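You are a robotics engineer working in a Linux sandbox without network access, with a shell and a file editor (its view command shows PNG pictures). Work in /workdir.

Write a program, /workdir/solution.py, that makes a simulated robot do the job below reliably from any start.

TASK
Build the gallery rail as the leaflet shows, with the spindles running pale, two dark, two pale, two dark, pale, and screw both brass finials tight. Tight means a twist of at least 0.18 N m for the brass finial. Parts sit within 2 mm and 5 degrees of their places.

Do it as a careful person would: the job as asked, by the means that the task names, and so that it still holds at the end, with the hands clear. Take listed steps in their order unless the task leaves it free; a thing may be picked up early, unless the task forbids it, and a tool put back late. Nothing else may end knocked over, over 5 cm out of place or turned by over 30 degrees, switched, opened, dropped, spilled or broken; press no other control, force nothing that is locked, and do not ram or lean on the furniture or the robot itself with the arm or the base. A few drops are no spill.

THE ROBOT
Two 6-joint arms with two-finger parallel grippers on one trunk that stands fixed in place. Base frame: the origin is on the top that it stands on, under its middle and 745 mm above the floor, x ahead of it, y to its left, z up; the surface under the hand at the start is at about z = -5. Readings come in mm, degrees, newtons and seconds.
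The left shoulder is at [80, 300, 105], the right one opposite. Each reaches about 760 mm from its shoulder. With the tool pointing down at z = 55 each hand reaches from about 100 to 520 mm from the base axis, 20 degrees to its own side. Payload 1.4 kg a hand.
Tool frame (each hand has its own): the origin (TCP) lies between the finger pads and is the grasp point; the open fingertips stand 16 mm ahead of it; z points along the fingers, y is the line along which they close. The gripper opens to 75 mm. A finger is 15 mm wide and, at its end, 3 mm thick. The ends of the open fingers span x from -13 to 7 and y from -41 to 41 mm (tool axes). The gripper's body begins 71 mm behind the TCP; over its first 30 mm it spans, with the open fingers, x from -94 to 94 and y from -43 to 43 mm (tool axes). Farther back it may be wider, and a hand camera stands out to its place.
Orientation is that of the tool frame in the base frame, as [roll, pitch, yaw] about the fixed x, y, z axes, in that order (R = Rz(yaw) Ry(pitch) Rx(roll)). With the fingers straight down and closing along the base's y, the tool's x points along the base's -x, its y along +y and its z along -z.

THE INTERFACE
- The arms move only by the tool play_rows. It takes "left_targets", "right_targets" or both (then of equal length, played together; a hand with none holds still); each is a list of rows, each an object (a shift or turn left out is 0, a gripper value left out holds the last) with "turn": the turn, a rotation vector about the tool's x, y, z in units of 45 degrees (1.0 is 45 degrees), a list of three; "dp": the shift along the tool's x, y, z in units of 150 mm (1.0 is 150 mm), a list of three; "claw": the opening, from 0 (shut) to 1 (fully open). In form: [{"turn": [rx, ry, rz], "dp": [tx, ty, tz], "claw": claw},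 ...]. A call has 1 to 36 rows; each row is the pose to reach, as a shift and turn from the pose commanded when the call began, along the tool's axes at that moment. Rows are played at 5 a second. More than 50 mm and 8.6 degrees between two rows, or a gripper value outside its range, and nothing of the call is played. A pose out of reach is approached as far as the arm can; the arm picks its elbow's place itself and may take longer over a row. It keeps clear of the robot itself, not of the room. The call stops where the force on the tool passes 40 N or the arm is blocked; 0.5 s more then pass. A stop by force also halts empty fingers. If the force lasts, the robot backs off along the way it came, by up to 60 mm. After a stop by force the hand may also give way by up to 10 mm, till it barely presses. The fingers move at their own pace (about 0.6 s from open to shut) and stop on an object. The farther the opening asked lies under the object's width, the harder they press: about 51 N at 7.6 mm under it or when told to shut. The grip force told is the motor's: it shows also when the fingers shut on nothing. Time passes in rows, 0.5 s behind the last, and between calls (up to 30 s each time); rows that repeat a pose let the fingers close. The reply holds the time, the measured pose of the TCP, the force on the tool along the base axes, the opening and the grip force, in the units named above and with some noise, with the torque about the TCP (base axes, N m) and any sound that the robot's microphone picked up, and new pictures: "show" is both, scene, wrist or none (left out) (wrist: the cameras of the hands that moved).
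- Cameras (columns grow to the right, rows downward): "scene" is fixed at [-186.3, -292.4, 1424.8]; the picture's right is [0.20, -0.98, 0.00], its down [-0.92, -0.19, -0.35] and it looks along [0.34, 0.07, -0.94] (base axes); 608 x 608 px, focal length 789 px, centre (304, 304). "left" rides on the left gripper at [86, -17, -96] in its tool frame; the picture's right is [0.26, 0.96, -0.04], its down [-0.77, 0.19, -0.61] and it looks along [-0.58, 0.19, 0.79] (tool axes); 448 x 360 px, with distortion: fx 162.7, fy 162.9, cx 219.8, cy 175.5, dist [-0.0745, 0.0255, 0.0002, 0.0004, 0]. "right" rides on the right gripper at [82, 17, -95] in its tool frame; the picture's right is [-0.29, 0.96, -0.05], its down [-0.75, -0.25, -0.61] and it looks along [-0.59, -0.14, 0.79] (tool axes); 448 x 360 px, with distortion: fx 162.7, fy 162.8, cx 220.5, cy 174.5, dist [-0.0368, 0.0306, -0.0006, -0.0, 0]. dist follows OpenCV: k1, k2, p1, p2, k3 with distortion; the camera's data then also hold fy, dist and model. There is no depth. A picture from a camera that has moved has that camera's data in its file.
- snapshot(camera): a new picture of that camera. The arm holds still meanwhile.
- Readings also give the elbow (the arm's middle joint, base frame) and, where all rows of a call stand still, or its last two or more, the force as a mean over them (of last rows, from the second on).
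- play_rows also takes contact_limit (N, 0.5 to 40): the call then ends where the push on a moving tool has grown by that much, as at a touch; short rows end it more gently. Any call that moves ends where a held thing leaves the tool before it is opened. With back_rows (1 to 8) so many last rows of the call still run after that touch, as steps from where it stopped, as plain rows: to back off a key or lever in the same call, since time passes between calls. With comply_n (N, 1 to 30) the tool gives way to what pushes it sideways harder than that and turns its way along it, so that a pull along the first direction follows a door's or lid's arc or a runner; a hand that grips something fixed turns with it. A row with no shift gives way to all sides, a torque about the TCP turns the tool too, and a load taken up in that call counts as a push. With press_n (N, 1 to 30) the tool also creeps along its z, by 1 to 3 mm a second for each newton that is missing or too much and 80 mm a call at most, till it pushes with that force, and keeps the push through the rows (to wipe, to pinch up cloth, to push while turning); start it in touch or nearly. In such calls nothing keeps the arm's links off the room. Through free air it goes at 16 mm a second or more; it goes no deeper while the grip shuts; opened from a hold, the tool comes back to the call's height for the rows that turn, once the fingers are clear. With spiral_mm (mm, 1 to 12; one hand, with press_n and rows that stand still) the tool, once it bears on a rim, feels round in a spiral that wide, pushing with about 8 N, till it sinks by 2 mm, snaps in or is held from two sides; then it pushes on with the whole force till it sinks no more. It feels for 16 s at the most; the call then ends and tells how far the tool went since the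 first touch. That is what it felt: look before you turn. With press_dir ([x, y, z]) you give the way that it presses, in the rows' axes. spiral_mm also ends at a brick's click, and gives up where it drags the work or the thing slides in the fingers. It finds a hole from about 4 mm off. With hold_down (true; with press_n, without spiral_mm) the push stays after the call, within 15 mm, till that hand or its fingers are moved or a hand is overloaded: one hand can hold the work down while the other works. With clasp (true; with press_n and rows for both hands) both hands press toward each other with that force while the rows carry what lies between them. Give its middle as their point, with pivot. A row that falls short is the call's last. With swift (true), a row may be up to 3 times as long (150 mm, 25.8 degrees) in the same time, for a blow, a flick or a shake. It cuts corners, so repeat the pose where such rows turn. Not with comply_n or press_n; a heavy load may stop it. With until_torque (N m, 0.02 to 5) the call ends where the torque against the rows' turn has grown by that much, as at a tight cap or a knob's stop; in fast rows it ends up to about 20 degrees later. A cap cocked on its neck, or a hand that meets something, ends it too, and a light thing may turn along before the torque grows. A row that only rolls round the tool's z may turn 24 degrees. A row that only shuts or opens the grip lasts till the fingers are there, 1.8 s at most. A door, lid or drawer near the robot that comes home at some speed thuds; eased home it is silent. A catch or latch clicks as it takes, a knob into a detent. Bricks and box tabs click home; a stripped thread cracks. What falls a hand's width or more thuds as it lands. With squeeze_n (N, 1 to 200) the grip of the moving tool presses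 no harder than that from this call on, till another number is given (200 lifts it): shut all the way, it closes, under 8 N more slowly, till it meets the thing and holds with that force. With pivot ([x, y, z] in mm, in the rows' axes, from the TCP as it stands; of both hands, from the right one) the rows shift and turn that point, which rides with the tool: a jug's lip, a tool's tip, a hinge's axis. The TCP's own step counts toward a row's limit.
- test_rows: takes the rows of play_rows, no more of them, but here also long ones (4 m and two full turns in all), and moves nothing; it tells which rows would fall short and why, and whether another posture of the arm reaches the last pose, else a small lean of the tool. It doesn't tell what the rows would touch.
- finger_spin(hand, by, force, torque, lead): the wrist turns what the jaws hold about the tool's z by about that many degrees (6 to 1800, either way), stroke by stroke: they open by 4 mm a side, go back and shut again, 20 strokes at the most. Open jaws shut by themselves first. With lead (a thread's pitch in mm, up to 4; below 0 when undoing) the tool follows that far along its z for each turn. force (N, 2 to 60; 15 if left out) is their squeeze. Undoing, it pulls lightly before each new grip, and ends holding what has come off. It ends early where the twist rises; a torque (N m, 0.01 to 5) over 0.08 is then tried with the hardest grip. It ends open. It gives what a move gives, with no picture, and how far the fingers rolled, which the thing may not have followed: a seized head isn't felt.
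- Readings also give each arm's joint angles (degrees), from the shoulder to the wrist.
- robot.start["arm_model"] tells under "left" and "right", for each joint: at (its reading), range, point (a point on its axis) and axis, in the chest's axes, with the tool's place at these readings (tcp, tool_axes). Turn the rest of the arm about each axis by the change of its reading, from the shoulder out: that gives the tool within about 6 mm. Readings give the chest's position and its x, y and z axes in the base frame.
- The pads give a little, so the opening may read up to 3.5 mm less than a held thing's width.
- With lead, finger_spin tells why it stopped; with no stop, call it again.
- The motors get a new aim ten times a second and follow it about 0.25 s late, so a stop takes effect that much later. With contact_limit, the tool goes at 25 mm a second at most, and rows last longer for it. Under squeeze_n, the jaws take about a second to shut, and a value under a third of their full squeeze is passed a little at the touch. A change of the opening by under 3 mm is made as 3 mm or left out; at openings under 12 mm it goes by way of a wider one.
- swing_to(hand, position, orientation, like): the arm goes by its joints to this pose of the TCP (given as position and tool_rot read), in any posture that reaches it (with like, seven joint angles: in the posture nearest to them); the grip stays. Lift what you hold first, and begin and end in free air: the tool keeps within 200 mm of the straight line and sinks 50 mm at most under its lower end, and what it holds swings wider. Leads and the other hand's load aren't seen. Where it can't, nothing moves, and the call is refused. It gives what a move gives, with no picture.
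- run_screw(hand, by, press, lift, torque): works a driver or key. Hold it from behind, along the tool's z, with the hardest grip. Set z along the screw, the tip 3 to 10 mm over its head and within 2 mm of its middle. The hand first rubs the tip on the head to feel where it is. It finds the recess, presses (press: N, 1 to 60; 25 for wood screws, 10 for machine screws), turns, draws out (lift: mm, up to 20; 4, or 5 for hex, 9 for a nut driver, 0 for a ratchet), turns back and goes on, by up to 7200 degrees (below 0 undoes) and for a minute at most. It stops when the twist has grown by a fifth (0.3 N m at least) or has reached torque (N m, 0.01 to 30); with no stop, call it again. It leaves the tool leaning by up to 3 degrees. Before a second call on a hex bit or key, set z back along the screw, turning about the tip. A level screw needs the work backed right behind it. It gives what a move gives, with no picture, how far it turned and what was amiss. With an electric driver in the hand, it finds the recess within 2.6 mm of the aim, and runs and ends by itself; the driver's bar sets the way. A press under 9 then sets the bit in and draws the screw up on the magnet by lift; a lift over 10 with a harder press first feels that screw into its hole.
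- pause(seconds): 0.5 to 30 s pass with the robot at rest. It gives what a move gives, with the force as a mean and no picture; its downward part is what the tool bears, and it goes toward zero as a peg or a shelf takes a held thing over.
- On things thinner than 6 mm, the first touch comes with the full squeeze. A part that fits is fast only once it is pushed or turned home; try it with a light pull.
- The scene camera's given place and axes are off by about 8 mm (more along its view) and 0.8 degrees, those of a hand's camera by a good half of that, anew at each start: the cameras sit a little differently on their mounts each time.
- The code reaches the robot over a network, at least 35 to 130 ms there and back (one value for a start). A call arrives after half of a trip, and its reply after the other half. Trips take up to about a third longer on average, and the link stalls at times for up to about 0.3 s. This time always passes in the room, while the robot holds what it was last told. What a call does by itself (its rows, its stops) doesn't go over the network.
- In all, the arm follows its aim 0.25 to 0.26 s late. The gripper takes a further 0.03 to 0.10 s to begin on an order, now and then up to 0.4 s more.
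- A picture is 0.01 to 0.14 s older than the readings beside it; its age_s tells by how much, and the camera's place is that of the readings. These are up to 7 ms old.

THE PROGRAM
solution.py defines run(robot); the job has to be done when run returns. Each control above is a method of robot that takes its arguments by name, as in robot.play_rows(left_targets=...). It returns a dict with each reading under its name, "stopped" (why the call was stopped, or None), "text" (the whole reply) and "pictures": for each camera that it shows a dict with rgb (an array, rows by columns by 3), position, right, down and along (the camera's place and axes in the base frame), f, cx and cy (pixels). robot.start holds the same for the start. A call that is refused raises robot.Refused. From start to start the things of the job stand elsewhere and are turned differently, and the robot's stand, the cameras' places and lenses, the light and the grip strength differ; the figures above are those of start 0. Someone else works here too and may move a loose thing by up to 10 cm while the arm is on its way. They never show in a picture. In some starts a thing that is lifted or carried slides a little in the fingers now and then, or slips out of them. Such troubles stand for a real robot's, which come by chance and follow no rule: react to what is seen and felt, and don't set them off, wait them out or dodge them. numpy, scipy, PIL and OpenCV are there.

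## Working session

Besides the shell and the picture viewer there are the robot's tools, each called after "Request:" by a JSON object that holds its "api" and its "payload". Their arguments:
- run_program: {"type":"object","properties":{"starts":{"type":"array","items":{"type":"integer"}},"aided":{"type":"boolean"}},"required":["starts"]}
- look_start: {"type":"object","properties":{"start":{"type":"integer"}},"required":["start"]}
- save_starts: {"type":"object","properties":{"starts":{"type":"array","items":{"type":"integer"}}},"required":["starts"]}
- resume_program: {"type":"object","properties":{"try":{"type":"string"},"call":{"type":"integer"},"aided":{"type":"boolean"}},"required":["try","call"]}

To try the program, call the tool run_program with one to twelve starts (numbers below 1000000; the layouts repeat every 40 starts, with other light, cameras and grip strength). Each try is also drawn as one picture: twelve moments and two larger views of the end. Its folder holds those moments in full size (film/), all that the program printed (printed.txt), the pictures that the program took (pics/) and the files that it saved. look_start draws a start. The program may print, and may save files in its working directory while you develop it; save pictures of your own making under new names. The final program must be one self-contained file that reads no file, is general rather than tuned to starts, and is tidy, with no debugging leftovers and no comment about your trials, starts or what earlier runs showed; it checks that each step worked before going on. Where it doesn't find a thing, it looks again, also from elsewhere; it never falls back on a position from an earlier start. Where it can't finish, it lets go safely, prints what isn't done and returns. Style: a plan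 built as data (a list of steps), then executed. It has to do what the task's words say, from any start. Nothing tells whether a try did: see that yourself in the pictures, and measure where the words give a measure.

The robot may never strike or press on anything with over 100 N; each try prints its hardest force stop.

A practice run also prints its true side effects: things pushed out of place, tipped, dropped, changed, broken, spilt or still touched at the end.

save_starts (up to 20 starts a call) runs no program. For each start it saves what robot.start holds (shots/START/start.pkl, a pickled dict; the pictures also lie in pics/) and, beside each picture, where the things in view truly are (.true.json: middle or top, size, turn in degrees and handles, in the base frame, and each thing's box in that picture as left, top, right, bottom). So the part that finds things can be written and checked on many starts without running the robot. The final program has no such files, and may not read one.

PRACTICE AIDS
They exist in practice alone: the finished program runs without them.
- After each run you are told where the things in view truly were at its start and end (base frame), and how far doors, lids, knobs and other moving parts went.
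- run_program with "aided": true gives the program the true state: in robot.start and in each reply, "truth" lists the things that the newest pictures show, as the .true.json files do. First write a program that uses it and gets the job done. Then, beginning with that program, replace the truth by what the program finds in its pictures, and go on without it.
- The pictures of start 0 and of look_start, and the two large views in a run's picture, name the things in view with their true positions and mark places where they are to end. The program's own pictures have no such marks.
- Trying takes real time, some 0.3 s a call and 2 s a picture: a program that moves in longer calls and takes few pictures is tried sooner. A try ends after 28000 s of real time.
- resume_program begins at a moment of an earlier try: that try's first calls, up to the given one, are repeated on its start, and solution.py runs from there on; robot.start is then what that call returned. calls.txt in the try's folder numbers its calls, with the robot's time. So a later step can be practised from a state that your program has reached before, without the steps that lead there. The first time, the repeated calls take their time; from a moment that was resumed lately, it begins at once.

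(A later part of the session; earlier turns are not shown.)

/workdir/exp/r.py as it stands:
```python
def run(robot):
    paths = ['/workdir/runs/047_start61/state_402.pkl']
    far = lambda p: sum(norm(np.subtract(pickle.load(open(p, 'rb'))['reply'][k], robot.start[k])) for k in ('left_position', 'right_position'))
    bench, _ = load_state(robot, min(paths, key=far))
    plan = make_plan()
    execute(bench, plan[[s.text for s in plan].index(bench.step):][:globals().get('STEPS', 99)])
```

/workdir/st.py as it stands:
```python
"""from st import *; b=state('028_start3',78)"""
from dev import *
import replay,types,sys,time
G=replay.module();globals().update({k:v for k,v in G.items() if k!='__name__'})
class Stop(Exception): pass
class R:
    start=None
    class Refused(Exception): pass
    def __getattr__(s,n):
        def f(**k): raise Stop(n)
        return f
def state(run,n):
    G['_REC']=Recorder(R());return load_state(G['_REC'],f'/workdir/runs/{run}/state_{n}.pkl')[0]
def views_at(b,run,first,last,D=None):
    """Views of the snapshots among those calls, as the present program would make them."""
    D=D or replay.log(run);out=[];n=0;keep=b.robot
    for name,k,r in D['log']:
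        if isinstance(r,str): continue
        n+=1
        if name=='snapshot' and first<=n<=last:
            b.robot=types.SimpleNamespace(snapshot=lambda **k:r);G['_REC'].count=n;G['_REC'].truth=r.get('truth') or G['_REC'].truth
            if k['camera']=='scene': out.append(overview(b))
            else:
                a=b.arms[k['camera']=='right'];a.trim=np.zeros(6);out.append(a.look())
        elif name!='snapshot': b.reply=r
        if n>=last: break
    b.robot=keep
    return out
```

```bash
cd /workdir && cat src/g_paths.py src/h_arm.py src/c_kinematics.py
```

```text
# ----------------------------------------------------------------------------- finding ways

SWEEP = np.array([6.0, 6, 6, 3.5, 3, 2.5])      # about how far a degree of each joint moves the hand
JOINT_RESERVE = np.array([3.0, 3, 22, 3, 12, 3])
ROBOT_GAP, TRAVEL_GAP, WRIST_GAP = 35.0, 18.0, 70.0


class Trouble(Exception):
    """A step cannot go on as planned."""


def joint_room(joints):
    """How many degrees the joints have left before one of them is into its reserve."""
    return np.minimum(joints - JOINT_LOW - JOINT_RESERVE, JOINT_HIGH - np.minimum(JOINT_RESERVE, 12) - joints).min(-1)


def in_range(joints, reserve=0.0):
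    return joint_room(joints) >= reserve


def effort(start, end):
    return norm((end - start) * SWEEP)


def stretch(start, end, spacing=10.0):
    return np.linspace(start, end, int(effort(start, end) / spacing) + 2)


@dataclass
class Room:
    """What one arm has to keep clear of."""
    side: int
    stand: np.ndarray           # the frame in which its joints are reckoned
    carried: np.ndarray         # balls that cover the hand and its load, in the tool frame
    boxes: list
    robot: np.ndarray           # balls that cover the rest of the robot
    floor: float                # how low it may come beyond its own foot

    def clearance(self, joints):
        """The smallest gap at each of these postures; a gap to the robot counts for less."""
        balls = arm_balls(self.side, self.stand, joints, self.carried)
        trunk, links = len(LINK_BALLS[0]), sum(map(len, LINK_BALLS))
        own, balls = balls[:, :trunk + len(LINK_BALLS[1])], balls[:, trunk:]
        centres, radii = balls[..., :3], balls[..., 3]
        gaps = centres[..., 2] - radii - np.where(np.arange(radii.shape[1]) < 2, TABLE, self.floor)
        for part in self.boxes:
            near = centres[..., 2] - radii < part.corners()[:, 2].max() + 2 * TRAVEL_GAP
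            gaps[near] = np.minimum(gaps[near], part.distance(centres[near]) - radii[near])
        bulky = balls[:, radii[0] > 8]
        others = (cdist(bulky[..., :3].reshape(-1, 3), self.robot[:, :3]) - self.robot[:, 3]).min(1)
        others = (others.reshape(len(balls), -1) - bulky[..., 3]).min(1)
        hand = balls[:, links - trunk:][:, self.carried[:, 3] > 8]
        hand, own = hand[:, :, None], own[:, None]
        itself = (norm(hand[..., :3] - own[..., :3]) - hand[..., 3] - own[..., 3]).min((1, 2))
        spare = np.minimum(np.minimum(others, itself) - ROBOT_GAP, wrist_reach(joints) - WRIST_GAP)
        return np.minimum(gaps.min(1), spare + TRAVEL_GAP)

    def way(self, start, goal, gap=TRAVEL_GAP):
        """Postures that lead from one to the other through free air; it may be tight near both ends."""
        ends = np.array([start, goal])
        tight = self.clearance(ends) - 1

        def free_part(one, other):
            path = stretch(one, other)
            needed = np.minimum((tight + gap / 150 * effort(ends, path[:, None])).min(1), gap)
            return path[:np.append(self.clearance(path) < needed, True).argmax()], len(path)

        def free(one, other):
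            path, length = free_part(one, other)
            return len(path) == length

        def grow(tree, target):
            branch = min(tree, key=lambda branch: effort(branch[-1], target))
            path, length = free_part(branch[-1], target)
            if len(path) > 2 or len(path) == length:
                tree.append(branch + [path[-1 if len(path) == length else -2]])
            return len(path) == length

        trees = [[start]], [[goal]]
        for number in range(300):
            one, other = trees[number % 2], trees[1 - number % 2]
            if number:
                target = start + RANDOM.random() * (goal - start) + RANDOM.normal(size=6) * min(8 + number / 2, 45)
                grow(one, np.clip(target, JOINT_LOW + JOINT_RESERVE, JOINT_HIGH - np.minimum(JOINT_RESERVE, 12)))
            if grow(other, one[-1][-1]):
                return shortened(trees[0][-1] + trees[1][-1][::-1][1:], free)
        if gap < TRAVEL_GAP:
            raise Trouble("there is no free way for the arm")
        return self.way(start, goal, TRAVEL_GAP / 2)


def shortened(corners, free):
    for _ in range(25 * (len(corners) > 2)):
        first, last = np.sort(RANDOM.integers(len(corners) - 1, size=2))
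        one, other = (corners[at] + RANDOM.random() * (corners[at + 1] - corners[at]) for at in (first, last))
        if first < last and free(one, other):
            corners = corners[:first + 1] + [one, other] + corners[last + 1:]
    return np.vstack([stretch(one, other, 5.0) for one, other in zip(corners, corners[1:])])

# ----------------------------------------------------------------------------- the robot at work

ROW_SHIFT, ROW_TURN, MOST_ROWS = 44.0, 7.6, 36
LAG_SHARE = np.array([0.6, 0.6, 0.3])
OUT_OF_REACH = "out of reach"
PARKED = np.array([-70.0, 0, 88, 84, 90, 0])


class Bench:
    """The robot and what is known of the things before it.  Poses are in the board's frame."""

    def __init__(self, robot):
        self.robot, self.reply = robot, robot.start
        self.arms = [Arm(self, name) for name in SIDES]
        self.calibration = Calibration({arm.side: arm.field.frame for arm in self.arms})
        self.things, self.views, self.scene = [], [], None
        self.board_found = False
        self.floor = PARTS_TOP      # how low the arms may go; the table, once the parts are known

    def call(self, control, **arguments):
        try:
            self.reply = getattr(self.robot, control)(**arguments)
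        except self.robot.Refused as refusal:
            raise Trouble(f"the robot refused a move ({refusal})") from refusal
        return self.reply

    def base(self):
        return inverse(self.calibration.board())

    def but(self, *things):
        return [thing for thing in self.things if thing not in things]

    def all_of(self, *shapes):
        return [thing for thing in self.things if thing.shape in shapes]

    def near(self, point):
        return [thing for thing in self.things if min(part.distance(point) for part in thing.boxes()) < 15]

    def loads(self):
        return [Thing(arm.held.shape, arm.load_frame()) for arm in self.arms if arm.held]

    @contextmanager
    def imagined(self, added=(), without=()):
        """Lets things count as there, or as not there, for a while."""
        self.things = self.but(*without) + list(added)
        try:
            yield
        finally:
            self.things = self.but(*added) + list(without)

    def blank_robot(self, view, own=None):
        """Marks the pixels that the robot fills."""
        pieces = [part.moved(self.base()).corners() for part in FOOT_PLATES]
        balls = [move_balls(self.base(), TRUNK_BALLS)]
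        for arm in self.arms:
            if arm is own:
                tool = view.frame @ inverse(self.calibration.mount(arm.side))
                pieces += [place(tool, piece) for piece in hand_outlines(arm.opening)]
            hand = arm.balls()[:0 if arm is own else None]
            balls.append(arm_balls(arm.side, arm.stand(), arm.true(arm.joints), hand))
        view.blind |= view.mask(pieces, margin=3 if self.calibration.knows(own) else 8)
        view.blind |= view.mask([], np.vstack(balls), margin=3)


class Arm:
    def __init__(self, bench, name):
        self.bench, self.name, self.side = bench, name, SIDES[name]
        self.trim = np.zeros(6)     # the joints' play, as last seen
        self.held = self.grip = self.first_grip = None
        self.watched = None         # the point of the other hand's work that it has its camera on
        self.command = self.read_tool()
        picture = bench.robot.start["pictures"][name]
        self.field = View(picture, inverse(self.command) @ camera_pose(picture))    # what its camera takes in well
        fingers = self.field.mask(hand_outlines(FULL_OPENING), margin=10)
        self.field.blind = ndimage.maximum_filter(self.field.blind, 41) | fingers

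    @property
    def other(self):
        return next(arm for arm in self.bench.arms if arm is not self)

    def reading(self, name):
        return self.bench.reply[f"{self.name}_{name}"]

    def read_tool(self):
        axes = Rotation.from_euler("xyz", self.reading("tool_rot"), degrees=True).as_matrix()
        return pose(axes, self.reading("position"))

    @property
    def joints(self):
        finer, told = joints_for(self.side, self.read_tool()), np.delete(self.reading("joint angles"), 2)
        return finer if np.abs(finer - told).max() < 30 else told

    @property
    def opening(self):
        return self.reading("gripper_width")

    def true(self, joints):
        return true_joints(self.side, joints, self.bench.calibration.errors(self.side)) + self.trim

    def stand(self):
        return self.bench.base() @ footing(self.side, self.bench.calibration.errors(self.side))

    def tool(self, joints=None):
        """Where the tool truly is at these readings."""
        return self.stand() @ tool_pose(self.side, self.true(self.joints if joints is None else joints))

    def short_of(self, tool):
        return norm(origin(self.tool()) - origin(tool))

    def posture(self, tools):
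        """The readings at which the tool truly is at these poses."""
        wanted = joints_for(self.side, inverse(self.stand()) @ tools)
        known = np.isfinite(wanted).all(-1, keepdims=True)
        wanted = joints = np.where(known, wanted, JOINT_LOW - 90)
        for _ in range(2):
            joints = joints + wanted - self.true(joints)
        return joints

    def balls(self, opening=None, load=None):
        """Balls that cover the hand and a load, which is a shape and its frame in the tool's."""
        balls = hand_balls(self.side, self.opening if opening is None else opening)
        return balls if load is None else np.vstack([balls, move_balls(load[1], load[0].balls)])

    def load(self):
        return self.held and (self.held.shape, self.grip)

    def load_frame(self):
        return self.tool() @ self.grip

    def room(self, opening=None, load=None, without=(), alone=True):
        """What this arm has to keep clear of; alone, it takes the other arm to be parked."""
        base, other = self.bench.base(), self.other
        boxes = [part for thing in self.bench.but(*without) for part in thing.boxes()]
        boxes += [Box(base @ plate.frame, plate.half + 28) for plate in FOOT_PLATES]
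        rest = arm_balls(other.side, base, PARKED if alone else other.joints, other.balls(load=other.load()))
        return Room(self.side, self.stand(), self.balls(opening, load), boxes,
                    np.vstack([move_balls(base, TRUNK_BALLS), rest[rest[:, 3] > 8]]), self.bench.floor)

    def play(self, tools, opening=None, **options):
        """Plays one row for each pose; tells why the robot stopped early, if it did."""
        rows = [{"turn": list(step[:3] / 45), "dp": list(step[3:] / 150)} for step in difference(self.command, tools)]
        if opening is not None:
            rows = [dict(row, claw=float(np.clip(opening / FULL_OPENING, 0, 1))) for row in rows]
        self.command = self.read_tool()
        reply = self.bench.call("play_rows", **{f"{self.name}_targets": rows}, **options)
        stopped = reply["stopped"] or (OUT_OF_REACH if OUT_OF_REACH in reply["text"] else None)
        self.command = self.read_tool() if stopped else tools[-1]
        report(reply, self)  # dev
        if self.held and self.opening < self.held.shape.size.min() / 2 - 1:
            thing, self.held = self.held, None
            thing.frame = self.load_frame()
            self.bench.things = self.bench.but(thing) + [thing]
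            raise Trouble(f"the {thing.shape.name} slipped out of the fingers")
        return stopped

    def follow(self, path, speed=1.0, opening=None, **options):
        """Moves along postures that lie close together, at a share of the top speed, working off part of the lag."""
        lag = origin(self.read_tool()) - origin(self.command)
        self.command = shift(lag * LAG_SHARE) @ self.command
        self.command = self.command @ pose(rotation(difference(self.command, self.read_tool())[:3] * LAG_SHARE[2]))
        tools = np.concatenate([[self.command], tool_pose(self.side, path)])
        steps = difference(tools[:-1], tools[1:])
        clock = np.maximum(norm(steps[:, :3]) / ROW_TURN, norm(steps[:, 3:]) / ROW_SHIFT)
        clock = np.cumsum(np.append(clock[0] * speed, clock[1:] / speed))
        ticks = np.linspace(0, clock[-1], int(clock[-1]) + 2)[1:]
        tools = tool_pose(self.side, np.column_stack([np.interp(ticks, clock, column) for column in path.T]))
        for first in range(0, len(tools), MOST_ROWS):
            if stopped := self.play(tools[first:first + MOST_ROWS], opening, **options):
                return stopped
        return None

    def line(self, target, speed=0.4, partly=False, **options):
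        """Takes the tool straight to a pose or, partly, as far toward it as the arm reaches."""
        start = self.tool()
        step = difference(start, target)
        path = self.posture(blend(start, target, np.linspace(0, 1, int(max(norm(step[:3]), norm(step[3:]) / 4)) + 2)))
        reached = np.append(((path < JOINT_LOW - 3) | (path > JOINT_HIGH + 3)).any(-1), True).argmax()
        if reached < len(path) and not partly:
            raise Trouble(f"the {self.name} arm does not reach that far")
        return self.follow(path[:reached], speed, **options) if reached > 1 else None

    def settle(self, target, within=0.6, tries=4):
        """Works off what the joints' friction leaves between the tool and a pose, sideways above all."""
        for _ in range(tries):
            if norm((origin(self.tool()) - origin(target)) * (1, 1, 0.25)) < within:
                return
            self.line(target)

    def sink(self, depth, force, stir=0.0):
        """Moves down, in circles of so many mm, until it is that deep or meets that force."""
        steps = np.linspace(0, -depth, min(int(abs(depth) / (0.8 if stir else 2)) + 2, MOST_ROWS))[1:, None]
        tools = shift(steps * self.stand()[2, :3] + stir * np.resize(circle(8), (len(steps), 3))) @ self.command
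        return self.play(tools, contact_limit=force)

    def relax(self):
        """Takes the strain off whatever the hand presses on."""
        step = difference(self.command, self.read_tool())
        if norm(step) > 4:
            self.play(blend(self.command, self.read_tool(), np.linspace(0, 1, int(norm(step) / 7) + 3)[1:MOST_ROWS]))

    def travel(self, goal, opening=None, alone=True):
        """Goes to a posture through free air, after the other arm has made way."""
        if alone:
            self.other.park()
        self.trim, self.watched = np.zeros(6), None
        for _ in range(4):
            widest = self.opening if opening is None else max(opening, self.opening)
            path = self.room(widest, self.load(), alone=False).way(self.true(self.joints), self.true(goal))
            path += np.linspace(self.joints - path[0], goal - path[-1], len(path))
            stopped = self.follow(path, opening=opening)
            if effort(self.joints, goal) < 25:
                return
            if stopped not in (None, OUT_OF_REACH):
                raise Trouble(f"the {self.name} arm was stopped on its way ({stopped})")
            trace(self.name, "fell short", self.joints - goal)  # dev
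        raise Trouble(f"the {self.name} arm does not get where it should")

    def park(self):
        if effort(self.joints, PARKED) > 30:
            self.travel(PARKED, alone=False)

    def fingers(self, opening):
        self.play(np.array([self.command] * 3), opening)

    def look(self):
        """A picture from this hand; where it shows the board, it also improves the calibration."""
        calibration = self.bench.calibration
        picture = self.bench.robot.snapshot(camera=self.name)["pictures"][self.name]
        joints = joints_for(self.side, camera_pose(picture) @ inverse(calibration.mounts[self.side]))
        view = View(picture, self.tool(joints) @ calibration.mount(self.side), self, joints)
        self.bench.blank_robot(view, self)
        if self.bench.board_found:
            self.sight_board(view)
        seen(view)  # dev
        return view

    def sight_board(self, view):
        """Sets a picture right by the board, which has to show all the more clearly where it is not expected."""
        calibration = self.bench.calibration
        doubt = calibration.doubt(self.side, view.joints)
        view.frame = self.tool(view.joints) @ calibration.mount(self.side)
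        covers = self.bench.but(*self.bench.all_of(BOARD)) + self.bench.loads()
        for leeway in (1, 25) if calibration.knows(self) else (1,):
            found = align(view, leeway * doubt, covers, widely=leeway > 1 or not calibration.knows(self))
            step = difference(AS_IS, found.frame)
            beyond_doubt = calibration.knows(self) and found.matched >= 100 and found.share >= 0.88
            expected = step @ np.linalg.solve(doubt, step) < (1000 if beyond_doubt else 45)
            view.anchored = found.share * (expected and found.matched >= 45 and found.share >= 0.72)
            if found.matched > 20: trace(self.name, "board", leeway, found.matched, found.share, step, step @ np.linalg.solve(doubt, step))  # dev
            if view.anchored or found.share > 0.55 or found.in_sight < 100:
                break
        if view.anchored:
            sighting = Sighting(self.side, view.joints, inverse(view.frame) @ found.frame, found.information)
            self.trim = calibration.add(sighting)
            view.frame = self.tool(view.joints) @ calibration.mount(self.side)


def align(view, doubt, covers, widely=True):
    """Where the view shows the board, whose step from its expected pose has this covariance."""
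    spread, prior = np.linalg.cholesky(doubt), np.linalg.inv(doubt) / 3
    if not widely or view.hidden(BOARD.inside, []).mean() > 0.85:
        return fit([view], BOARD_TOP, AS_IS, prior, covers)
    covered, holes = view.coverage(view.colour_map("warm"), BOARD, AS_IS), view.hole_map()

    def score(steps):
        frames = nudged(AS_IS, steps @ spread.T)
        on_holes = view.look_up(holes, view.project(place(frames, HOLES))).mean(-1)
        return covered(frames) + on_holes - norm(steps) ** 2 / 200

    def fits_from(guess):
        return [fit([view], BOARD_TOP, guess, prior, moved(covers, guess), reaches)
                for reaches in ((3, 3, 2, 2), (6, 5, 4, 3, 2, 2))]

    fits = fits_from(AS_IS)
    while len(fits) < 12 and not any(each.share > 0.95 for each in fits):
        fits += fits_from(nudged(AS_IS, spread @ climb(score, RANDOM.normal(size=(500, 6)), 0.6, kept=15)[0]))
        best = max(fits, key=lambda each: each.share).frame
        fits += fits_from(best @ shift(HOLES[1] - HOLES[0])) + fits_from(best @ shift(HOLES[0] - HOLES[1]))
    return max(fits, key=lambda each: each.share)


def moved(things, frame):
    return [Thing(thing.shape, frame @ thing.frame) for thing in things]

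# ----------------------------------------------------------------------------- the robot's shape

SIDES = {"left": 1, "right": -1}
JOINT_LOW = np.array([-148.0, -88, 2, -88, 2, -118])
JOINT_HIGH = np.array([173.0, 118, 175, 88, 178, 118])
SHOULDER_OUT, UPPER_ARM, WRIST = 20.0, 264.0, 74.05
FOREARM = np.array([-60.0, 0, 245])
HAND = np.array([44.0, 0, 166.3])
FULL_OPENING = 75.0
TOOL_DOWN = pose(np.diag([-1.0, 1, -1]))


def shoulder(side):
    return np.array([60.0, 300 * side, 105])


def joint_axes(side):
    return np.array([-side * UP, Y, Y, Y, -side * X, -side * UP])


def link_frames(side, joints):
    """The frames of the six links, the last with its origin at the TCP."""
    angles = np.asarray(joints, float) - [0, 0, 0, 0, 90, 0]
    offsets = np.array([shoulder(side), SHOULDER_OUT * X, UPPER_ARM * UP, FOREARM, WRIST * UP, 0 * X])
    steps = pose(rotation(angles[..., None] * joint_axes(side)), offsets)
    frames = list(itertools.accumulate(np.moveaxis(steps, -3, 0), np.matmul))
    return frames[:5] + [frames[5] @ shift(HAND)]


def tool_pose(side, joints):
    return link_frames(side, joints)[5]


def joints_for(side, tool):
    """Joint angles for tool poses, whatever the joints' ranges; NaN beyond the arm's length."""
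    wrist = origin(tool @ shift(-HAND)) - shoulder(side)
    swing = np.degrees(np.arctan2(wrist[..., 1], wrist[..., 0]))
    axes = turn(UP, -swing) @ tool
    yaw = np.degrees(np.arcsin(np.clip(-axes[..., 1, 2], -1, 1)))
    pitch = np.arctan2(axes[..., 0, 2], axes[..., 2, 2]) % (2 * np.pi)
    rest = turn(X, -yaw) @ turn(Y, -np.degrees(pitch)) @ axes
    roll = np.degrees(np.arctan2(rest[..., 1, 0], rest[..., 0, 0]))
    out = norm(wrist[..., :2]) - SHOULDER_OUT - WRIST * np.sin(pitch)
    up = wrist[..., 2] - WRIST * np.cos(pitch)
    length, crank = norm(FOREARM), np.arctan2(-FOREARM[0], FOREARM[2])
    cosine = (out ** 2 + up ** 2 - UPPER_ARM ** 2 - length ** 2) / (2 * UPPER_ARM * length)
    bend = np.where(np.abs(cosine) <= 1, np.arccos(np.clip(cosine, -1, 1)), np.nan)
    lean = np.arctan2(out, up) - np.arctan2(length * np.sin(bend), UPPER_ARM + length * np.cos(bend))
    pitches = np.degrees([lean, bend + crank, pitch - lean - bend - crank])
    return np.stack([-side * swing, *pitches, 90 - side * yaw, -side * roll], -1)


def wrist_reach(joints):
    """How far the wrist is out from the first joint's axis; the arm loses its way near that axis."""
    upper, fore, hand = np.moveaxis(np.radians(np.cumsum(joints[..., 1:4], -1)), -1, 0)
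    forearm = FOREARM[0] * np.cos(fore) + FOREARM[2] * np.sin(fore)
    return SHOULDER_OUT + UPPER_ARM * np.sin(upper) + forearm + WRIST * np.sin(hand)


def gravity_torques(side, joints):
    """Roughly what the arm's weight asks of its second to fifth joint, in N m."""
    frames, axes = link_frames(side, joints), joint_axes(side)
    masses = ((1, 1.5, (0, 0, 132)), (2, 1.0, (-50, 0, 120)), (3, 0.6, (-20, 0, 40)), (5, 0.9, (-44, 0, -110)))
    torques = np.zeros(np.shape(joints)[:-1] + (4,))
    for link, mass, centre in masses:
        middle = origin(frames[link]) + frames[link][..., :3, :3] @ centre
        for joint in range(1, min(link, 4) + 1):
            lever, axis = middle - origin(frames[joint]), frames[joint][..., :3, :3] @ axes[joint]
            torques[..., joint - 1] += 9.81e-3 * mass * (lever[..., 0] * axis[..., 1] - lever[..., 1] * axis[..., 0])
    return torques


# A finger by its cross sections along the tool's z: z, the x of its back edge, its thickness.
FINGER_FRONT = 7.0
FINGER_SECTIONS = ((16, -3, 3), (8, -10, 4), (1, -16, 5), (-7, -25, 7), (-16, -34, 9), (-26, -46, 13),
                   (-38, -68, 17), (-48, -94, 21), (-70, -94, 22))
PALM = box((-94, -45, -200), (9, 45, -62))


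def finger_balls():
    rows = []
    for z, back, thickness in FINGER_SECTIONS[:-2] + ((-57, -94, 22),):
        radius = max(thickness / 2, 2.0)
        y, z = thickness / 2, min(z, 16 - radius)
        count = min(int((FINGER_FRONT - back) / radius / 1.8) + 1, 5)
        rows.append(ball_row((back + radius, y, z), (FINGER_FRONT - radius, y, z), radius, count))
    return np.vstack(rows)


FINGER_BALLS = finger_balls()
PALM_BALLS = np.vstack([ball_row((-83, y, -85), (-4, y, -85), 15, 4) for y in (-32, 0, 32)]
                       + [ball_row((-44, 0, -108), (-44, 0, -166), 36, 3), [(-83, 0, -98, 18)]])
LINK_BALLS = (np.vstack([ball_row((0, 0, -80), (0, 0, -40), 42, 2), [(15, 0, 0, 50)]]),
              np.vstack([ball_row((0, 0, 55), (0, 0, 215), 40, 5), [(0, 0, UPPER_ARM, 55)]]),
              np.vstack([ball_row((-60, 0, 70), (-60, 0, 200), 40, 4), [(-45, 0, 20, 55)]]),
              np.array([(0, 0, 0, 47), (-45, 0, 25, 38), (-52, 0, WRIST, 40)]))
TRUNK_BALLS = np.vstack([[(0, 0, 10, 58), (0, 0, 60, 42)], ball_row((-15, 0, 100), (-150, 0, 620), 30, 14),
                         ball_row((-150, 0, 650), (-130, 0, 740), 30, 3),
                         ball_row((-80, -35, 780), (-80, 35, 780), 75, 2)])
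FOOT_PLATES = [box((24, 300 * side - 100, -12), (96, 300 * side + 100, 5)) for side in SIDES.values()]


def hand_balls(side, opening):
    """Balls that cover the fingers, the palm and the camera, in the tool frame."""
    finger = FINGER_BALLS + (0, opening / 2, 0, 0)
    camera = [ball_row((5, -3 * side, -120), (65, -14 * side, -113), 10, 4), [(92, -18 * side, -108, 20)]]
    return np.vstack([finger, finger * (1, -1, 1, 1), PALM_BALLS] + camera)


def hand_outlines(opening):
    """Corner points of convex pieces that make up the fingers and the palm, in the tool frame."""
    sections = [grid((back, FINGER_FRONT), (opening / 2, opening / 2 + thickness), (z,))
                for z, back, thickness in FINGER_SECTIONS]
    pieces = [np.vstack(pair) for pair in zip(sections, sections[1:])]
    return pieces + [piece * (1, -1, 1) for piece in pieces] + [PALM.corners()]


def arm_balls(side, stand, joints, carried):
    """Balls that cover the links, followed by those given in the tool frame."""
    frames = stand @ np.array(link_frames(side, joints))
    parts = [move_balls(frame, balls) for frame, balls in zip(frames, LINK_BALLS)]
    return np.concatenate(parts + [move_balls(frames[5], carried)], -2)
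```

```bash
cd /workdir && cat src/n_recovery.py src/m_screwing.py; cat t47.py
```

```text
# ----------------------------------------------------------------------------- putting things right

def dropped(bench, shape, frames):
    """The poses in which the shape, lowered from above these, first meets the table or a large flat thing."""
    points = place(frames, shape.creases[0][::len(shape.creases[0]) // 80])
    ground = np.full(points.shape[:-1], TABLE)
    for thing in bench.all_of(BOARD, CLAMPS, RAIL, SPINDLE_BLOCK, POST_BLOCK):
        for part in thing.boxes() if thing.middle()[2] < PARTS_TOP / 2 else []:
            ground = np.maximum(ground, PARTS_TOP - part.entry(points * (1, 1, 0) + PARTS_TOP * UP, -UP))
    return shift((ground - points[..., 2]).max(-1)[..., None] * UP) @ frames


def stray_pose(bench, views, thing, spots):
    """How well the views show a thing near one of the spots, on whatever it rests and however it leans, and where."""
    shape = thing.shape
    colours = [view.colour_map(shape.colour, bench.things) for view in views]
    colours = [np.minimum(image, 2 * image) for image in colours]
    edges = [view.edge_map(bench.things) for view in views]
    coarse, fine = ([cv2.GaussianBlur(image, (0, 0), blur) * np.hypot(blur, 1) for image in edges] for blur in (3, 1.2))
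    level, *others = (AS_IS, turn(X, 90)) if shape is RAIL else (turn(Y, 90), AS_IS, turn(X, 180))
    found, swing = [], 1200 / shape.size.max()
    for stance, lean in [(level, 1), (level, 1), (level, 0)] + [(stance, 0) for stance in others]:
        def frames(samples):
            tilts = turn(Y, samples[..., 4]) @ turn(X, samples[..., 5])
            return dropped(bench, shape, flat(samples[..., :4]) @ tilts @ stance @ shift(-shape.middle))

        def score(samples, images, colour_weight):
            poses = frames(samples)
            tried = sum(norm(samples[:, :2] - point[:2]) < 20 for point in thing.mistaken)
            rays, cores = place(poses, [shape.middle])[:, 0] - views[-1].eye, place(poses, shape.inside[:16])
            screened = sum(leaflet.boxes()[0].entry(views[-1].eye, rays) < 0.98 for leaflet in bench.all_of(LEAFLET))
            return np.mean([view.likeness(image, shape, poses)
                            + colour_weight * view.look_up(colour, view.project(cores)).mean(-1)
                            for view, image, colour in zip(views, images, colours)], 0) - 0.1 * tried - 0.3 * screened

        spread = np.array([5, 5, 0, swing, lean * swing / 2, lean * 10])
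        noise = RANDOM.normal(size=(len(spots), 6)) * spread * (1, 1, 1, 1, 2.5, 1.5)
        samples = np.pad(spots, ((0, 0), (0, 2))) + noise
        sample, _ = climb(lambda each: score(each, coarse, 0.25), samples, spread, rounds=6, kept=50)
        samples = sample + RANDOM.normal(size=(1000, 6)) * spread * 0.7
        samples[:, :3] += RANDOM.normal(size=(1000, 1)) * flat(sample[:4])[:3, 0] * shape.size.max() / 12
        samples[::2, 3] += 180
        sample, merit = climb(lambda each: score(each, fine, 0.1), samples, spread / 2)
        found.append((merit - 0.06 * lean, Thing(shape, frames(sample), stray=True)))
    return max(found, key=lambda each: each[0])


def find_stray(bench, views, thing, around):
    """A thing that has fallen onto or against others near a point: looks from new sides until the looks agree."""
    spots, close, agreed = scattered(around, 230, 25000), [], 0
    spots = spots[np.min([part.distance(spots[:, :3]) for each in bench.things for part in each.boxes()], 0) < 40]
    spots = np.vstack([spots, scattered(around, 40, 2000)])
    enough, within = (0.25, 15) if thing.shape is RAIL else (0.33, 6)
    _, guess = stray_pose(bench, views, thing, spots)
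    for _ in range(5):
        with bench.imagined(added=[guess]):
            close.append(close_view(bench, [guess], close))
        before = guess.middle()
        merit, guess = stray_pose(bench, (views + close)[-4:], thing, np.vstack([spots, scattered(before, 30, 2000)]))
        trace("stray", merit, guess.middle(), guess.frame[2, 2], true_place(bench, guess.shape, guess.frame))  # dev
        agreed = (agreed + 1) * (len(close) > 1 and norm(guess.middle() - before) < within)
        if agreed and merit > enough * 0.8 ** (agreed - 1):
            return guess
    return None


def pitted(view, frame, covers):
    """From -1 where the underside of a rail at this pose shows no row of holes to 1 where it does; 0 out of sight."""
    points = place(frame, np.arange(-160, 160, 2)[:, None] * X)
    shown = ((unit(view.eye - points) @ frame[:3, 2] < -0.25) & ~view.hidden(points, covers)).reshape(len(HOLES), -1)
    levels = view.look_up(view.rgb[..., 0], view.project(points)).reshape(shown.shape)[shown.all(1)]
    if len(levels) < 2:
        return 0.0
    levels = np.median(levels / (np.median(levels, 1)[:, None] + 1), 0)
    trace("pitted", shown.all(1).sum(), levels.min())  # dev
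    return ramp(levels.min(), 0.98, 0.86)


def close_views(bench, things, count):
    views = []
    for _ in range(count):
        views.append(close_view(bench, things, views))
    return views


def tell_underside(bench, rail):
    """Tells by its row of holes which of two opposite faces is the rail's underside."""
    views, frames = close_views(bench, [rail], 3), (rail.frame, rail.frame @ rail_stance(180))
    rail.frame = max(frames, key=lambda frame: sum(pitted(view, frame, bench.but(rail)) for view in views))


def hand_over(giver):
    """Passes the held thing to the other hand, which takes it with an exact hold; gives that arm."""
    bench, taker, thing = giver.bench, giver.other, giver.held
    handling, count = HANDLING[thing.shape], 6000
    places = RANDOM.uniform((220, -120, 170), (430, 120, 380), (count, 3))
    frames = bench.base() @ pose(rotation(RANDOM.normal(size=(count, 3)) * 180), places) @ shift(-thing.shape.middle)
    giving, choices = giver.posture(frames @ inverse(giver.grip)), []
    hand = move_balls(inverse(giver.grip), giver.balls())
    for grip in (thing.shape.twins[:, None] @ handling.holds[~handling.rough]).reshape(-1, 4, 4) @ shift(3 * UP):
        balls = move_balls(grip, taker.balls(handling.width))
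        gap = (cdist(hand[:, :3], balls[:, :3]) - hand[:, 3:] - balls[:, 3]).min()
        taking = approach(taker, frames @ grip, 0)
        spare = np.minimum(joint_room(giving), joint_room(taking).min(0))
        for index in np.argsort(-spare)[:20]:
            room = min(giver.room(load=giver.load()).clearance(giver.true(giving[[index]])).min(),
                       taker.room(FULL_OPENING).clearance(taker.true(taking[:, index])).min())
            choices.append((min(spare[index], gap - 5, room / 2) + gap / 20, giving[index], grip))
    merit, posture, grip = max(choices, key=lambda choice: choice[0])
    trace("hand over", merit, posture, grip[:3].ravel())  # dev
    if merit < 3:
        raise Trouble(f"the hands cannot pass the {thing.shape.name} on")
    giver.travel(posture)
    tool = giver.load_frame() @ grip
    taker.travel(taker.posture(tool @ shift(-STAND_OFF * UP)), FULL_OPENING, alone=False)
    taker.line(tool, 0.25, contact_limit=10)
    taker.settle(tool, 1.0, 2)
    taker.fingers(0)
    trace("taken over", taker.opening, difference(tool, taker.tool()))  # dev
    if abs(taker.opening - handling.width) > 4:
        back_off(taker, FULL_OPENING, 80)
        raise Trouble(f"the other hand did not get hold of the {thing.shape.name}")
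    taker.grip = taker.first_grip = slid(taker.tool(), giver.load_frame() @ grip) @ inverse(grip)
    taker.held = thing
    back_off(giver, FULL_OPENING, 80)
    return taker


def propped(shape, tilt):
    """A stance with the thing's axis tilted and its lowest corner on the table."""
    corners = place(turn(Y, tilt), np.vstack(shape.pieces))
    return shift((-corners[:, 0].mean(), 0, -corners[:, 2].min())) @ turn(Y, tilt)


def set_down(arm):
    """Puts what the hand holds on a free part of the table, as near to a stance of its own as the grip allows."""
    thing = arm.held
    thing.frame = arm.load_frame()
    arm.relax()
    arm.line(shift(site_of(thing).rise * UP) @ arm.tool(), 0.25, partly=True)
    for stance in FALLEN.get(thing.shape, thing.shape).stances + [propped(thing.shape, tilt) for tilt in (70, 50, 25)]:
        sites = table_sites(arm.bench, thing, [stance], 40)
        costs = [access(arm, thing, site, inverse(arm.grip)[None]).min() for site in sites]
        if np.isfinite(costs).any():
            with suppress(Trouble):
                put(arm, sites[np.argmin(costs)])
        if not arm.held:
            return
    raise Trouble(f"there is no place to put the {thing.shape.name} down")


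def sites_under(thing, sites, reach=15):
    return [site for site in sites if norm((origin(site.frame) - origin(thing.frame))[:2]) < reach]


def block_sites(bench):
    return [Site(block.frame @ shift(hole), (SPINDLE_TENON,))
            for block in bench.all_of(SPINDLE_BLOCK) for hole in BLOCK_HOLES]


def find_seated(bench, views, thing):
    """A thing that has fallen right into a free seat near its last place, which has to show more clearly than usual."""
    seats = [seat for seat in SEATS.get(thing.shape, []) if not occupant(bench, thing.shape, seat)]
    guesses = [Thing(thing.shape, seat.frame, false_alarms=-1) for seat in sites_under(thing, seats, 90)]
    return next((guess for guess in guesses if sight_seated(bench, views, guess, guess.frame)), None)


def refind(bench, views, thing):
    """A thing that is not among the known ones: around its last place, anywhere on the table, or else on others."""
    shapes = [FALLEN.get(thing.shape, thing.shape)]
    found = (find(bench, list(views), shapes, thing.middle())
             or find_seated(bench, views, thing)
             or find(bench, views + sweep(bench) + [overview(bench)], shapes)
             or find_stray(bench, views, thing, thing.middle())
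             or find_stray(bench, close_views(bench, bench.all_of(BOARD), 3), thing, BOARD.middle))
    if not found:
        raise Trouble(f"the {thing.shape.name} is nowhere to be seen")
    return found


def follow_block(bench, views):
    """Finds the spindle block again, and with it the spindles that stand in it."""
    block, = bench.all_of(SPINDLE_BLOCK)
    riders = [block] + [each for each in (occupant(bench, SPINDLE, site) for site in block_sites(bench)) if each]
    with bench.imagined(without=riders):
        frames = refind(bench, views, block).frame @ SPINDLE_BLOCK.twins
    move = frames[norm(difference(block.frame, frames)[:, :3]).argmin()] @ inverse(block.frame)
    for thing in riders:
        thing.frame = move @ thing.frame


def hunt(bench, thing):
    """Looks for a thing that may not be where it is thought to be."""
    before, thing.stray = thing.middle(), False
    in_block = thing.shape is SPINDLE and sites_under(thing, block_sites(bench))
    if not in_block and not sites_under(thing, SEATS[thing.shape]):
        thing.frame = shift((min(before[2], TABLE + 40) - before[2]) * UP) @ thing.frame
    views = close_views(bench, [thing], 2)
    if in_block:
        follow_block(bench, views)
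    places = sites_under(thing, SEATS[thing.shape] + block_sites(bench) * (thing.shape is SPINDLE))
    if not any(sight_seated(bench, views, thing, site.frame) for site in places):
        with bench.imagined(without=[thing]):
            found = refind(bench, views, thing)
        thing.frame, thing.stray = found.frame, found.stray
        if thing.shape is RAIL:
            tell_underside(bench, thing)
    thing.doubtful, thing.false_alarms = False, (thing.false_alarms + 1) * (norm(thing.middle() - before) < 6)
    trace("hunted", thing.shape.name, thing.middle() - before, true_place(bench, thing.shape, thing.frame))  # dev


def salvage(bench, thing):
    """Moves a thing that has fallen onto others to a free place, where it shows well."""
    thing.doubtful, thing.mistaken = True, (*thing.mistaken, thing.middle())
    free_up(bench, thing)
    hunt(bench, thing)
    if thing.stray:
        thing.doubtful = True
        raise Trouble(f"no hand gets at the {thing.shape.name} where it has fallen")


def recover(bench):
    """Empties the hands and looks for everything whose place is in doubt."""
    for arm in bench.arms:
        if arm.held:
            set_down(arm)
    for thing in [thing for thing in bench.things if thing.doubtful]:
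        hunt(bench, thing)
        if thing.stray:
            salvage(bench, thing)

# ----------------------------------------------------------------------------- screwing

SNUG, TIGHT = 0.15, 0.38        # twists in N m
FULL_THREAD = 360 * (ROD_TOP - LEAD_IN - POST_HEIGHT - RAIL_THICKNESS) / PITCH
WAYS_IN = np.array([(0, 0, -50), (-35, 0, -30), (35, 0, -30), (-45, 0, -12), (55, 0, -12)])


@dataclass
class Turner:
    """A hand that turns a finial on its rod, stroke by stroke."""
    arm: Arm
    finial: Thing
    grip: np.ndarray
    angles: np.ndarray          # the headings along one stroke that screws it down

    def tools(self, angles):
        return shift(origin(self.finial.frame)) @ turn(UP, angles) @ self.grip

    def angle(self):
        middle = self.angles.mean()
        return (heading(self.arm.tool() @ inverse(self.grip)) - middle + 180) % 360 - 180 + middle

    def swing(self, angle, speed=1.0, **options):
        return self.arm.follow(self.arm.posture(self.tools(np.linspace(self.angle(), angle, 50))), speed, **options)

    def way_in(self):
        """The heading at which the open hand gets around the finial best, and the pose to start from."""
        angles = self.angles[::2]
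        tools = self.tools(angles)[:, None, None] @ shift(np.linspace(0.25, 1, 4)[:, None] * WAYS_IN[:, None])
        postures = self.arm.posture(tools)
        gaps = self.arm.room(60).clearance(self.arm.true(postures.reshape(-1, 6))).reshape(postures.shape[:-1])
        merit = np.minimum(gaps, 14).min(-1) - strain(postures).max(-1) - 100 * ~in_range(postures).all(-1)
        angle, way = np.unravel_index((merit - WAYS_IN[:, 2] / 15).argmax(), merit.shape)
        return angles[angle], tools[angle, way, -1]

    def stroke(self, start, end, speed, twist):
        """Grips at one heading and turns toward another; gives how far, and whether that twist ended it."""
        self.swing(start, opening=42)
        self.arm.fingers(0)
        if abs(self.arm.opening - HANDLING[FINIAL].width) > 4:
            self.finial.doubtful = True
            raise Trouble("the finial is not between the fingers")
        before = self.angle()
        stopped = self.swing(end, speed, until_torque=twist)
        turned = before - self.angle()
        trace("stroke", turned, bool(stopped), self.arm.reading("torque"), self.arm.reading("contact_force"), self.arm.opening)  # dev
        self.arm.fingers(42)
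        return turned, "torque" in (stopped or "")

    def screw_down(self):
        """Turns until the finial stands firm against the full twist."""
        finial, first, twist, idle = self.finial, self.angles[0], SNUG, 0
        while finial.turned < 2 * FULL_THREAD and idle < 4:
            nearly_down = finial.turned + np.ptp(self.angles) > FULL_THREAD - 90
            turned, snug = self.stroke(first, self.angles[-1], 0.4 if nearly_down else 1.0, twist)
            if snug or finial.turned > 1.1 * FULL_THREAD:
                further, firm = self.stroke(first, self.angles[:13][-1], 0.25, TIGHT)
                if firm:
                    finial.turned += turned
                    return
                turned, twist = turned + further, min(twist + 0.05, TIGHT)
            finial.turned, idle = finial.turned + turned, (idle + 1) * (turned < 10)
            depth = LEAD_IN + PITCH * min(finial.turned, FULL_THREAD) / 360
            finial.frame = shift([*origin(finial.frame)[:2], ROD_TOP - depth])
        finial.turned, finial.doubtful = 0.0, True
        raise Trouble("the finial does not get tight")


def best_turner(bench, finial):
    """The hand and hold that make the longest strokes while leaning least."""
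    angles, choices = np.arange(360, -360, -5.0), []
    for arm, lean in itertools.product(bench.arms, (0, -12, 12, -25, 25, -40, 40, -60)):
        turner = Turner(arm, finial, hold(BARREL, lean, 3), angles)
        postures = arm.posture(turner.tools(angles))
        good = in_range(postures, 3)
        if good.any():
            good[good] = arm.room(42, without=[finial]).clearance(arm.true(postures[good])) > 4
        for run in ndimage.find_objects(ndimage.label(good)[0]):
            choices.append((len(angles[run][:41]) / (1 + abs(lean) / 25), replace(turner, angles=angles[run])))
    merit, turner = max(choices, key=lambda choice: choice[0], default=(0, None))
    if merit < 2:
        raise Trouble("no hand has room to turn the finial")
    trace("turner", turner.arm.name, merit, turner.grip[2, 2], turner.angles[[0, -1]])  # dev
    return turner


def tighten(bench, seat):
    fit_part(bench, FINIAL, seat)
    finial = occupant(bench, FINIAL, seat)
    turner = best_turner(bench, finial)
    arm, (angle, outside) = turner.arm, turner.way_in()
    arm.travel(arm.posture(outside), 60)
    arm.look()
    try:
        if arm.line(turner.tools(angle), 0.25, contact_limit=10):
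            raise Trouble("the hand met something on its way to the finial")
        arm.look()
        arm.settle(turner.tools(angle), 1.0, 2)
        turner.screw_down()
    finally:
        arm.relax()
        arm.fingers(42)
        turner.swing(angle)
        arm.line(outside, 0.3, partly=True, opening=60)
    trace("tightened", finial.turned, arm.look() and true_place(bench, FINIAL, shift(-6 * UP) @ seat.frame))  # dev
    if finial.turned < FULL_THREAD - 500:
        raise Trouble("the finial binds before it is down")
from st import *
import glob,re
for f in sorted(glob.glob('runs/0[345]*/trace.txt')):
    T=open(f).read();ms=list(re.finditer(r'\[(\d+) \d+s\] REPLY (\w+) hand.*(robot\'s body|other arm|itself)',T))
    if not ms: continue
    run=f.split('/')[1]
    try: D=replay.log(run)
    except Exception: continue
    L=[x for x in D['log'] if not isinstance(x[2],str)];last=-9
    for m in ms:
        c=int(m[1])
        if c-last<4 or c>len(L): continue
        last=c;r=L[c-1][2];s=m[2];side=SIDES[s];o='left' if s=='right' else 'right'
        q=np.delete(r[s+'_joint angles'],2);hb=hand_balls(side,r[s+'_gripper_width'])
        B=arm_balls(side,AS_IS,q,hb);O=arm_balls(-side,AS_IS,np.delete(r[o+'_joint angles'],2),hand_balls(-side,r[o+'_gripper_width']));H=B[-len(hb):]
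        def gap(A,C):
            d=cdist(A[:,:3],C[:,:3])-A[:,3:]-C[:,3];i,j=np.unravel_index(d.argmin(),d.shape);return f'{d.min():.0f}({i},{j})'
        pl=[(p.distance(H[:,:3])-H[:,3]).min() for p in FOOT_PLATES]
        print(run,c,s[0],np.round(r[s+'_position']),np.round(q),'trunk',gap(B[3:],TRUNK_BALLS),'own',gap(H,B[:9]),'other',gap(B,O),'plate',round(min(pl)),'low',round((H[:,2]-H[:,3]).min()))
print(len(hb),len(FINGER_BALLS),len(B))
```

```bash
cd /workdir && python t47.py 2>&1 | tail -40; cat build.py; cat mkresume.py; cat sm tr
```

```text
033_start1 79 l [ 123. -200.   75.] [84. 33. 76. 39. 97. 18.] trunk 53(110,1) own 212(90,8) other 32(88,3) plate 55 low 57
033_start32 497 r [ 198. -364.   33.] [-62. -12. 144.  64.  72.  84.] trunk 210(5,8) own 33(72,2) other 483(8,8) plate 52 low 12
034_start1 74 r [ 174. -410.   54.] [-78. -26. 146.  61.  44. -73.] trunk 150(5,7) own 22(96,2) other 414(8,8) plate 45 low 32
034_start1 106 l [ 118. -195.   76.] [84. 31. 79. 38. 98. 20.] trunk 47(110,1) own 213(90,8) other 37(88,3) plate 56 low 58
034_start21 485 l [ 145. -215.   41.] [ 80.  34.  85.  26.  79. -43.] trunk 108(7,6) own 222(90,8) other 37(50,2) plate 30 low 19
036_start29 515 r [ 185. -232.   26.] [ 65.   2. 138.  70. 104. -86.] trunk 113(13,1) own 44(34,2) other 313(15,2) plate 48 low 3
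036_start29 530 r [ 183. -232.   27.] [ 65.   3. 138.  71. 104. -86.] trunk 113(13,1) own 43(34,2) other 312(15,2) plate 49 low 3
036_start29 545 r [ 181. -231.   26.] [ 66.   3. 138.  71. 104. -85.] trunk 109(13,1) own 43(34,2) other 309(15,2) plate 47 low 3
042_start41 88 r [ 197. -408.   68.] [-72. -22. 141.  69.  71. 103.] trunk 167(5,8) own 22(71,2) other 437(8,8) plate 85 low 47
042_start41 108 l [ 120. -195.   76.] [84. 32. 78. 39. 98. 18.] trunk 48(110,1) own 212(90,8) other 36(88,3) plate 56 low 58
042_start41 168 l [ 122. -197.   78.] [82. 48. 47. 67. 93. 18.] trunk 76(110,3) own 148(96,8) other 24(88,3) plate 58 low 60
050_start121 79 r [ 206. -406.   35.] [-76.  -6. 143.  63.  63.  99.] trunk 240(5,8) own 33(76,2) other 500(8,8) plate 51 low 10
050_start121 113 l [ 119. -199.   78.] [84. 32. 78. 38. 99. 20.] trunk 51(110,1) own 212(90,8) other 35(88,3) plate 58 low 61
050_start121 173 l [ 122. -197.   73.] [82. 50. 45. 68. 93. 18.] trunk 77(110,3) own 145(96,8) other 25(88,3) plate 51 low 54
97 38 114
"""build.py final | build.py [experiment.py]"""
import sys,glob,re
parts=[open(f).read() for f in sorted(glob.glob('/workdir/src/[a-z]_*.py'))]
text='\n\n\n'.join(p.strip('\n') for p in parts)+'\n'
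if sys.argv[1:]==['final']:
    text=''.join(l for l in text.splitlines(True) if not l.rstrip().endswith('# dev'))
else:
    for f in sys.argv[1:]: text+='\n\n'+open(f).read()
    text+=open('/workdir/shim.py').read()
compile(text,'solution.py','exec')
open('/workdir/solution.py','w').write(text);print(len(text.splitlines()),'lines')
"""mkresume.py 026_start9:123 ... [extra exp files]: builds a solution that goes on from whichever of those saved states fits"""
import sys,os
S=[a.split(':') for a in sys.argv[1:] if ':' in a]
open('/workdir/exp/r.py','w').write(f'''def run(robot):
    paths = {[f'/workdir/runs/{r}/state_{n}.pkl' for r,n in S]}
    far = lambda p: sum(norm(np.subtract(pickle.load(open(p, 'rb'))['reply'][k], robot.start[k])) for k in ('left_position', 'right_position'))
    bench, _ = load_state(robot, min(paths, key=far))
    plan = make_plan()
    execute(bench, plan[[s.text for s in plan].index(bench.step):][:globals().get('STEPS', 99)])
''')
os.system('cd /workdir; python build.py exp/r.py '+' '.join(a for a in sys.argv[1:] if ':' not in a))
#!/bin/bash
# sm RUN: summary of each try
for d in /workdir/runs/$1_*; do echo "== $(basename $d) calls $(wc -l < $d/calls.txt) pecks $(grep -c PECK $d/trace.txt) routes $(grep -c route $d/trace.txt): $(tail -1 $d/printed.txt | cut -c1-70)"
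grep -E "TROUBLE|heard|Error|passed its limit" $d/trace.txt | sed -E 's/^\[([0-9]+) [0-9]+s\]/\1/; s/STATE TROUBLE//' | cut -c1-90 | head -${2:-12}; done
#!/bin/bash
# tr run first last [grep pattern] [width]
awk -v a=$2 -v b=$3 '{n=substr($1,2)+0} n>=a && n<=b' /workdir/runs/$1/trace.txt | grep -E "${4:-.}" | grep -vE "${NOT:-t board|   \?}" | sed -E 's/ +/ /g; s/\[ /[/g; s/ \]/]/g; s/([0-9]\.[0-9])[0-9]( |\])/\1\2/3g; s/^\[([0-9]+) [0-9]+s\]/\1/' | cut -c1-${5:-150}
```

```bash
cd /workdir && ls runs | tail -12; ./tr 050_start122 60 200 "improvised|TROUBLE|route|gripped|REPLY|hunted" 220 | head -40; echo ----; cat runs/049_start122/printed.txt; echo ---; cat runs/049_start121/printed.txt
```

```text
047_start57
047_start60
047_start61
048_start61
049_start120
049_start121
049_start122
049_start123
049_start128
049_start131
050_start121
050_start122
72 improvised finial right 0.14
75 STATE TROUBLE the finial does not show where it was 299
83 hunted finial [23.22 -47.11 0.] T[-2.8 21.7 -0.5]90
83 improvised finial right -1.04
83 STATE TROUBLE the right hand cannot get there with the finial 299
83 improvised finial right -0.77
83 STATE TROUBLE the right hand cannot get there with the finial 299
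83 improvised finial right -2.05
83 STATE TROUBLE the right hand cannot get there with the finial 321
83 improvised finial right -0.24
83 STATE TROUBLE the right hand cannot get there with the finial 321
83 improvised finial right -0.03
83 STATE TROUBLE the right hand cannot get there with the finial 321
83 improvised finial right -0.78
83 STATE TROUBLE the right hand cannot get there with the finial 323
----
Trying to lay the finials within reach: the right hand cannot get there with the finial.
Trying to lay the finials within reach: the finial does not show where it was.
Trying to lay the finials within reach: the hand met something on its way to the finial.
Trying to lay the finials within reach: the hand met something on its way to the finial.
Trying to lay the finials within reach: the hand met something on its way to the finial.
Trying to put the right finial on its rod: the right hand cannot get there with the finial.
Trying to put the right finial on its rod: the hand met something on its way to the finial.
Trying to put the right finial on its rod: the right hand cannot get there with the finial.
Trying to put the right finial on its rod: the right hand cannot get there with the finial.
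Trying to put the right finial on its rod: no arm can bring the finial to its place.
Trying to put the right finial on its rod: the hand met something on its way to the finial.
Trying to put the right finial on its rod: no arm can bring the finial to its place.
Not done: put the right finial on its rod; screw the left finial tight; screw the right finial tight; take the hands clear.
---
Trying to lay the finials within reach: the hand met something on its way to the finial.
Trying to set the left post on its rod: the hand met something on its way to the post.
Trying to put the right finial on its rod: the fingers did not close squarely on the finial.
Trying to put the right finial on its rod: no arm can bring the finial to its place.
Trying to put the right finial on its rod: the hand met something on its way to the finial.
Trying to put the right finial on its rod: the hand met something on its way to the finial.
Trying to put the right finial on its rod: no arm can bring the finial to its place.
Trying to put the right finial on its rod: no arm can bring the finial to its place.
Trying to put the right finial on its rod: no arm can bring the finial to its place.
Not done: put the right finial on its rod; screw the left finial tight; screw the right finial tight; take the hands clear.
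```

```bash
cd /workdir && ls runs | grep -E "start(2|42|82|1|41|81)$"; for r in $(ls runs | grep -E "start(2|42)$" | tail -3); do echo == $r; tail -1 runs/$r/printed.txt; grep -E "improvised|TROUBLE|route finial" runs/$r/trace.txt | cut -c1-150 | head; done; ./tr 050_start122 0 84 "." 200 | tail -40
```

```text
008_start2
009_start2
033_start1
034_start1
034_start2
036_start2
042_start41
== 009_start2
CRASH TypeError("can't multiply sequence by non-int of type 'numpy.bool'")
== 034_start2
Not done: put the right finial on its rod; screw the left finial tight; screw the right finial tight; take the hands clear.
[70 218s] improvised finial right 0.5
[80 261s] STATE TROUBLE the fingers did not close squarely on the finial
[88 279s] improvised finial right -1.8
[96 312s] STATE TROUBLE the fingers did not close squarely on the finial
[104 327s] improvised finial right -1.9
[114 349s] STATE TROUBLE the hand met something on its way to the finial
[122 359s] improvised finial right -2.41
[130 377s] STATE TROUBLE the fingers did not close squarely on the finial
[138 389s] improvised finial right -3.62
[445 902s] route finial 27.46 right 152 [  88.97 -122.13  -15.  ]
== 036_start2
The gallery rail is built and both finials are tight.
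[70 178s] improvised finial right -0.6
[382 580s] route finial 3.17 right 0 direct
[414 632s] route finial 29.25 right 141 [-374.11  281.04  -15.  ]
[430 672s] route finial 2.34 right 5 direct
42 calibration [396.95 -256.65 18.2 -48.4] [6, 6]
42 sketch leaflet 7.92 [511.17 -96.2 -9.7]
42 sketch post block 12.17 [670.07 -420.9 -9.7]
42 STATE find the board 277
42 candidate rail 11.14 [456.35 -109.2 -9.7]
47 found rail [455.35 -108.19 -1.0] 1.0 T[-6.6 9.4 1.1]0
47 candidate spindle block 7.38 [180.25 -20.9 -9.0]
51 found spindle block [180.26 -19.39 2.9] 1.0 T[-4.1 2. 1.]0
51 candidate finial 7.84 [482.44 -420.8 -9.0]
56 found finial [485.18 -421.67 4.1] 0.0 T[-2.1 13.7 0.8]90
56 candidate post 9.4 [354.33 -387.82 -8.8]
60 found post [354.81 -390.85 29.8] 1.0 T[-4. 11.8 0.1]0
60 candidate post 6.78 [402.58 -558.0 -8.6]
64 found post [400.45 -556.49 29.9] 1.0 T[2. 15. 0.]0
64 candidate finial 6.28 [687.35 -618.2 -8.5]
68 found finial [684.87 -619.55 4.4] 0.0 T[-5.7 20. 0.6]90
68 STATE find the parts 277
68 paleness [nan nan nan nan nan nan nan nan]
70 paleness [nan nan nan nan nan nan nan nan]
72 paleness [-0.59 -0.65 -0.7 0.4 0.6 0.8 0.7 -0.8]
72 STATE tell the pale spindles from the dark ones 277
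72 improvised finial right 0.14
74 sight finial 0 0.0 [0. 0. 0. 0. 0. 0.]
75 STATE TROUBLE the finial does not show where it was 299
79 candidate finial 2.0 [659.64 -667.93 -8.4]
83 found finial [664.62 -668.47 4.4] 0.0 T[-2.8 21.7 -0.5]90
83 hunted finial [23.22 -47.11 0.] T[-2.8 21.7 -0.5]90
83 improvised finial right -1.04
83 STATE TROUBLE the right hand cannot get there with the finial 299
83 improvised finial right -0.77
83 STATE TROUBLE the right hand cannot get there with the finial 299
83 improvised finial right -2.05
83 STATE TROUBLE the right hand cannot get there with the finial 321
83 improvised finial right -0.24
83 STATE TROUBLE the right hand cannot get there with the finial 321
83 improvised finial right -0.03
83 STATE TROUBLE the right hand cannot get there with the finial 321
83 improvised finial right -0.78
83 STATE TROUBLE the right hand cannot get there with the finial 323
84 real 224 cpu 87 MB 323
```

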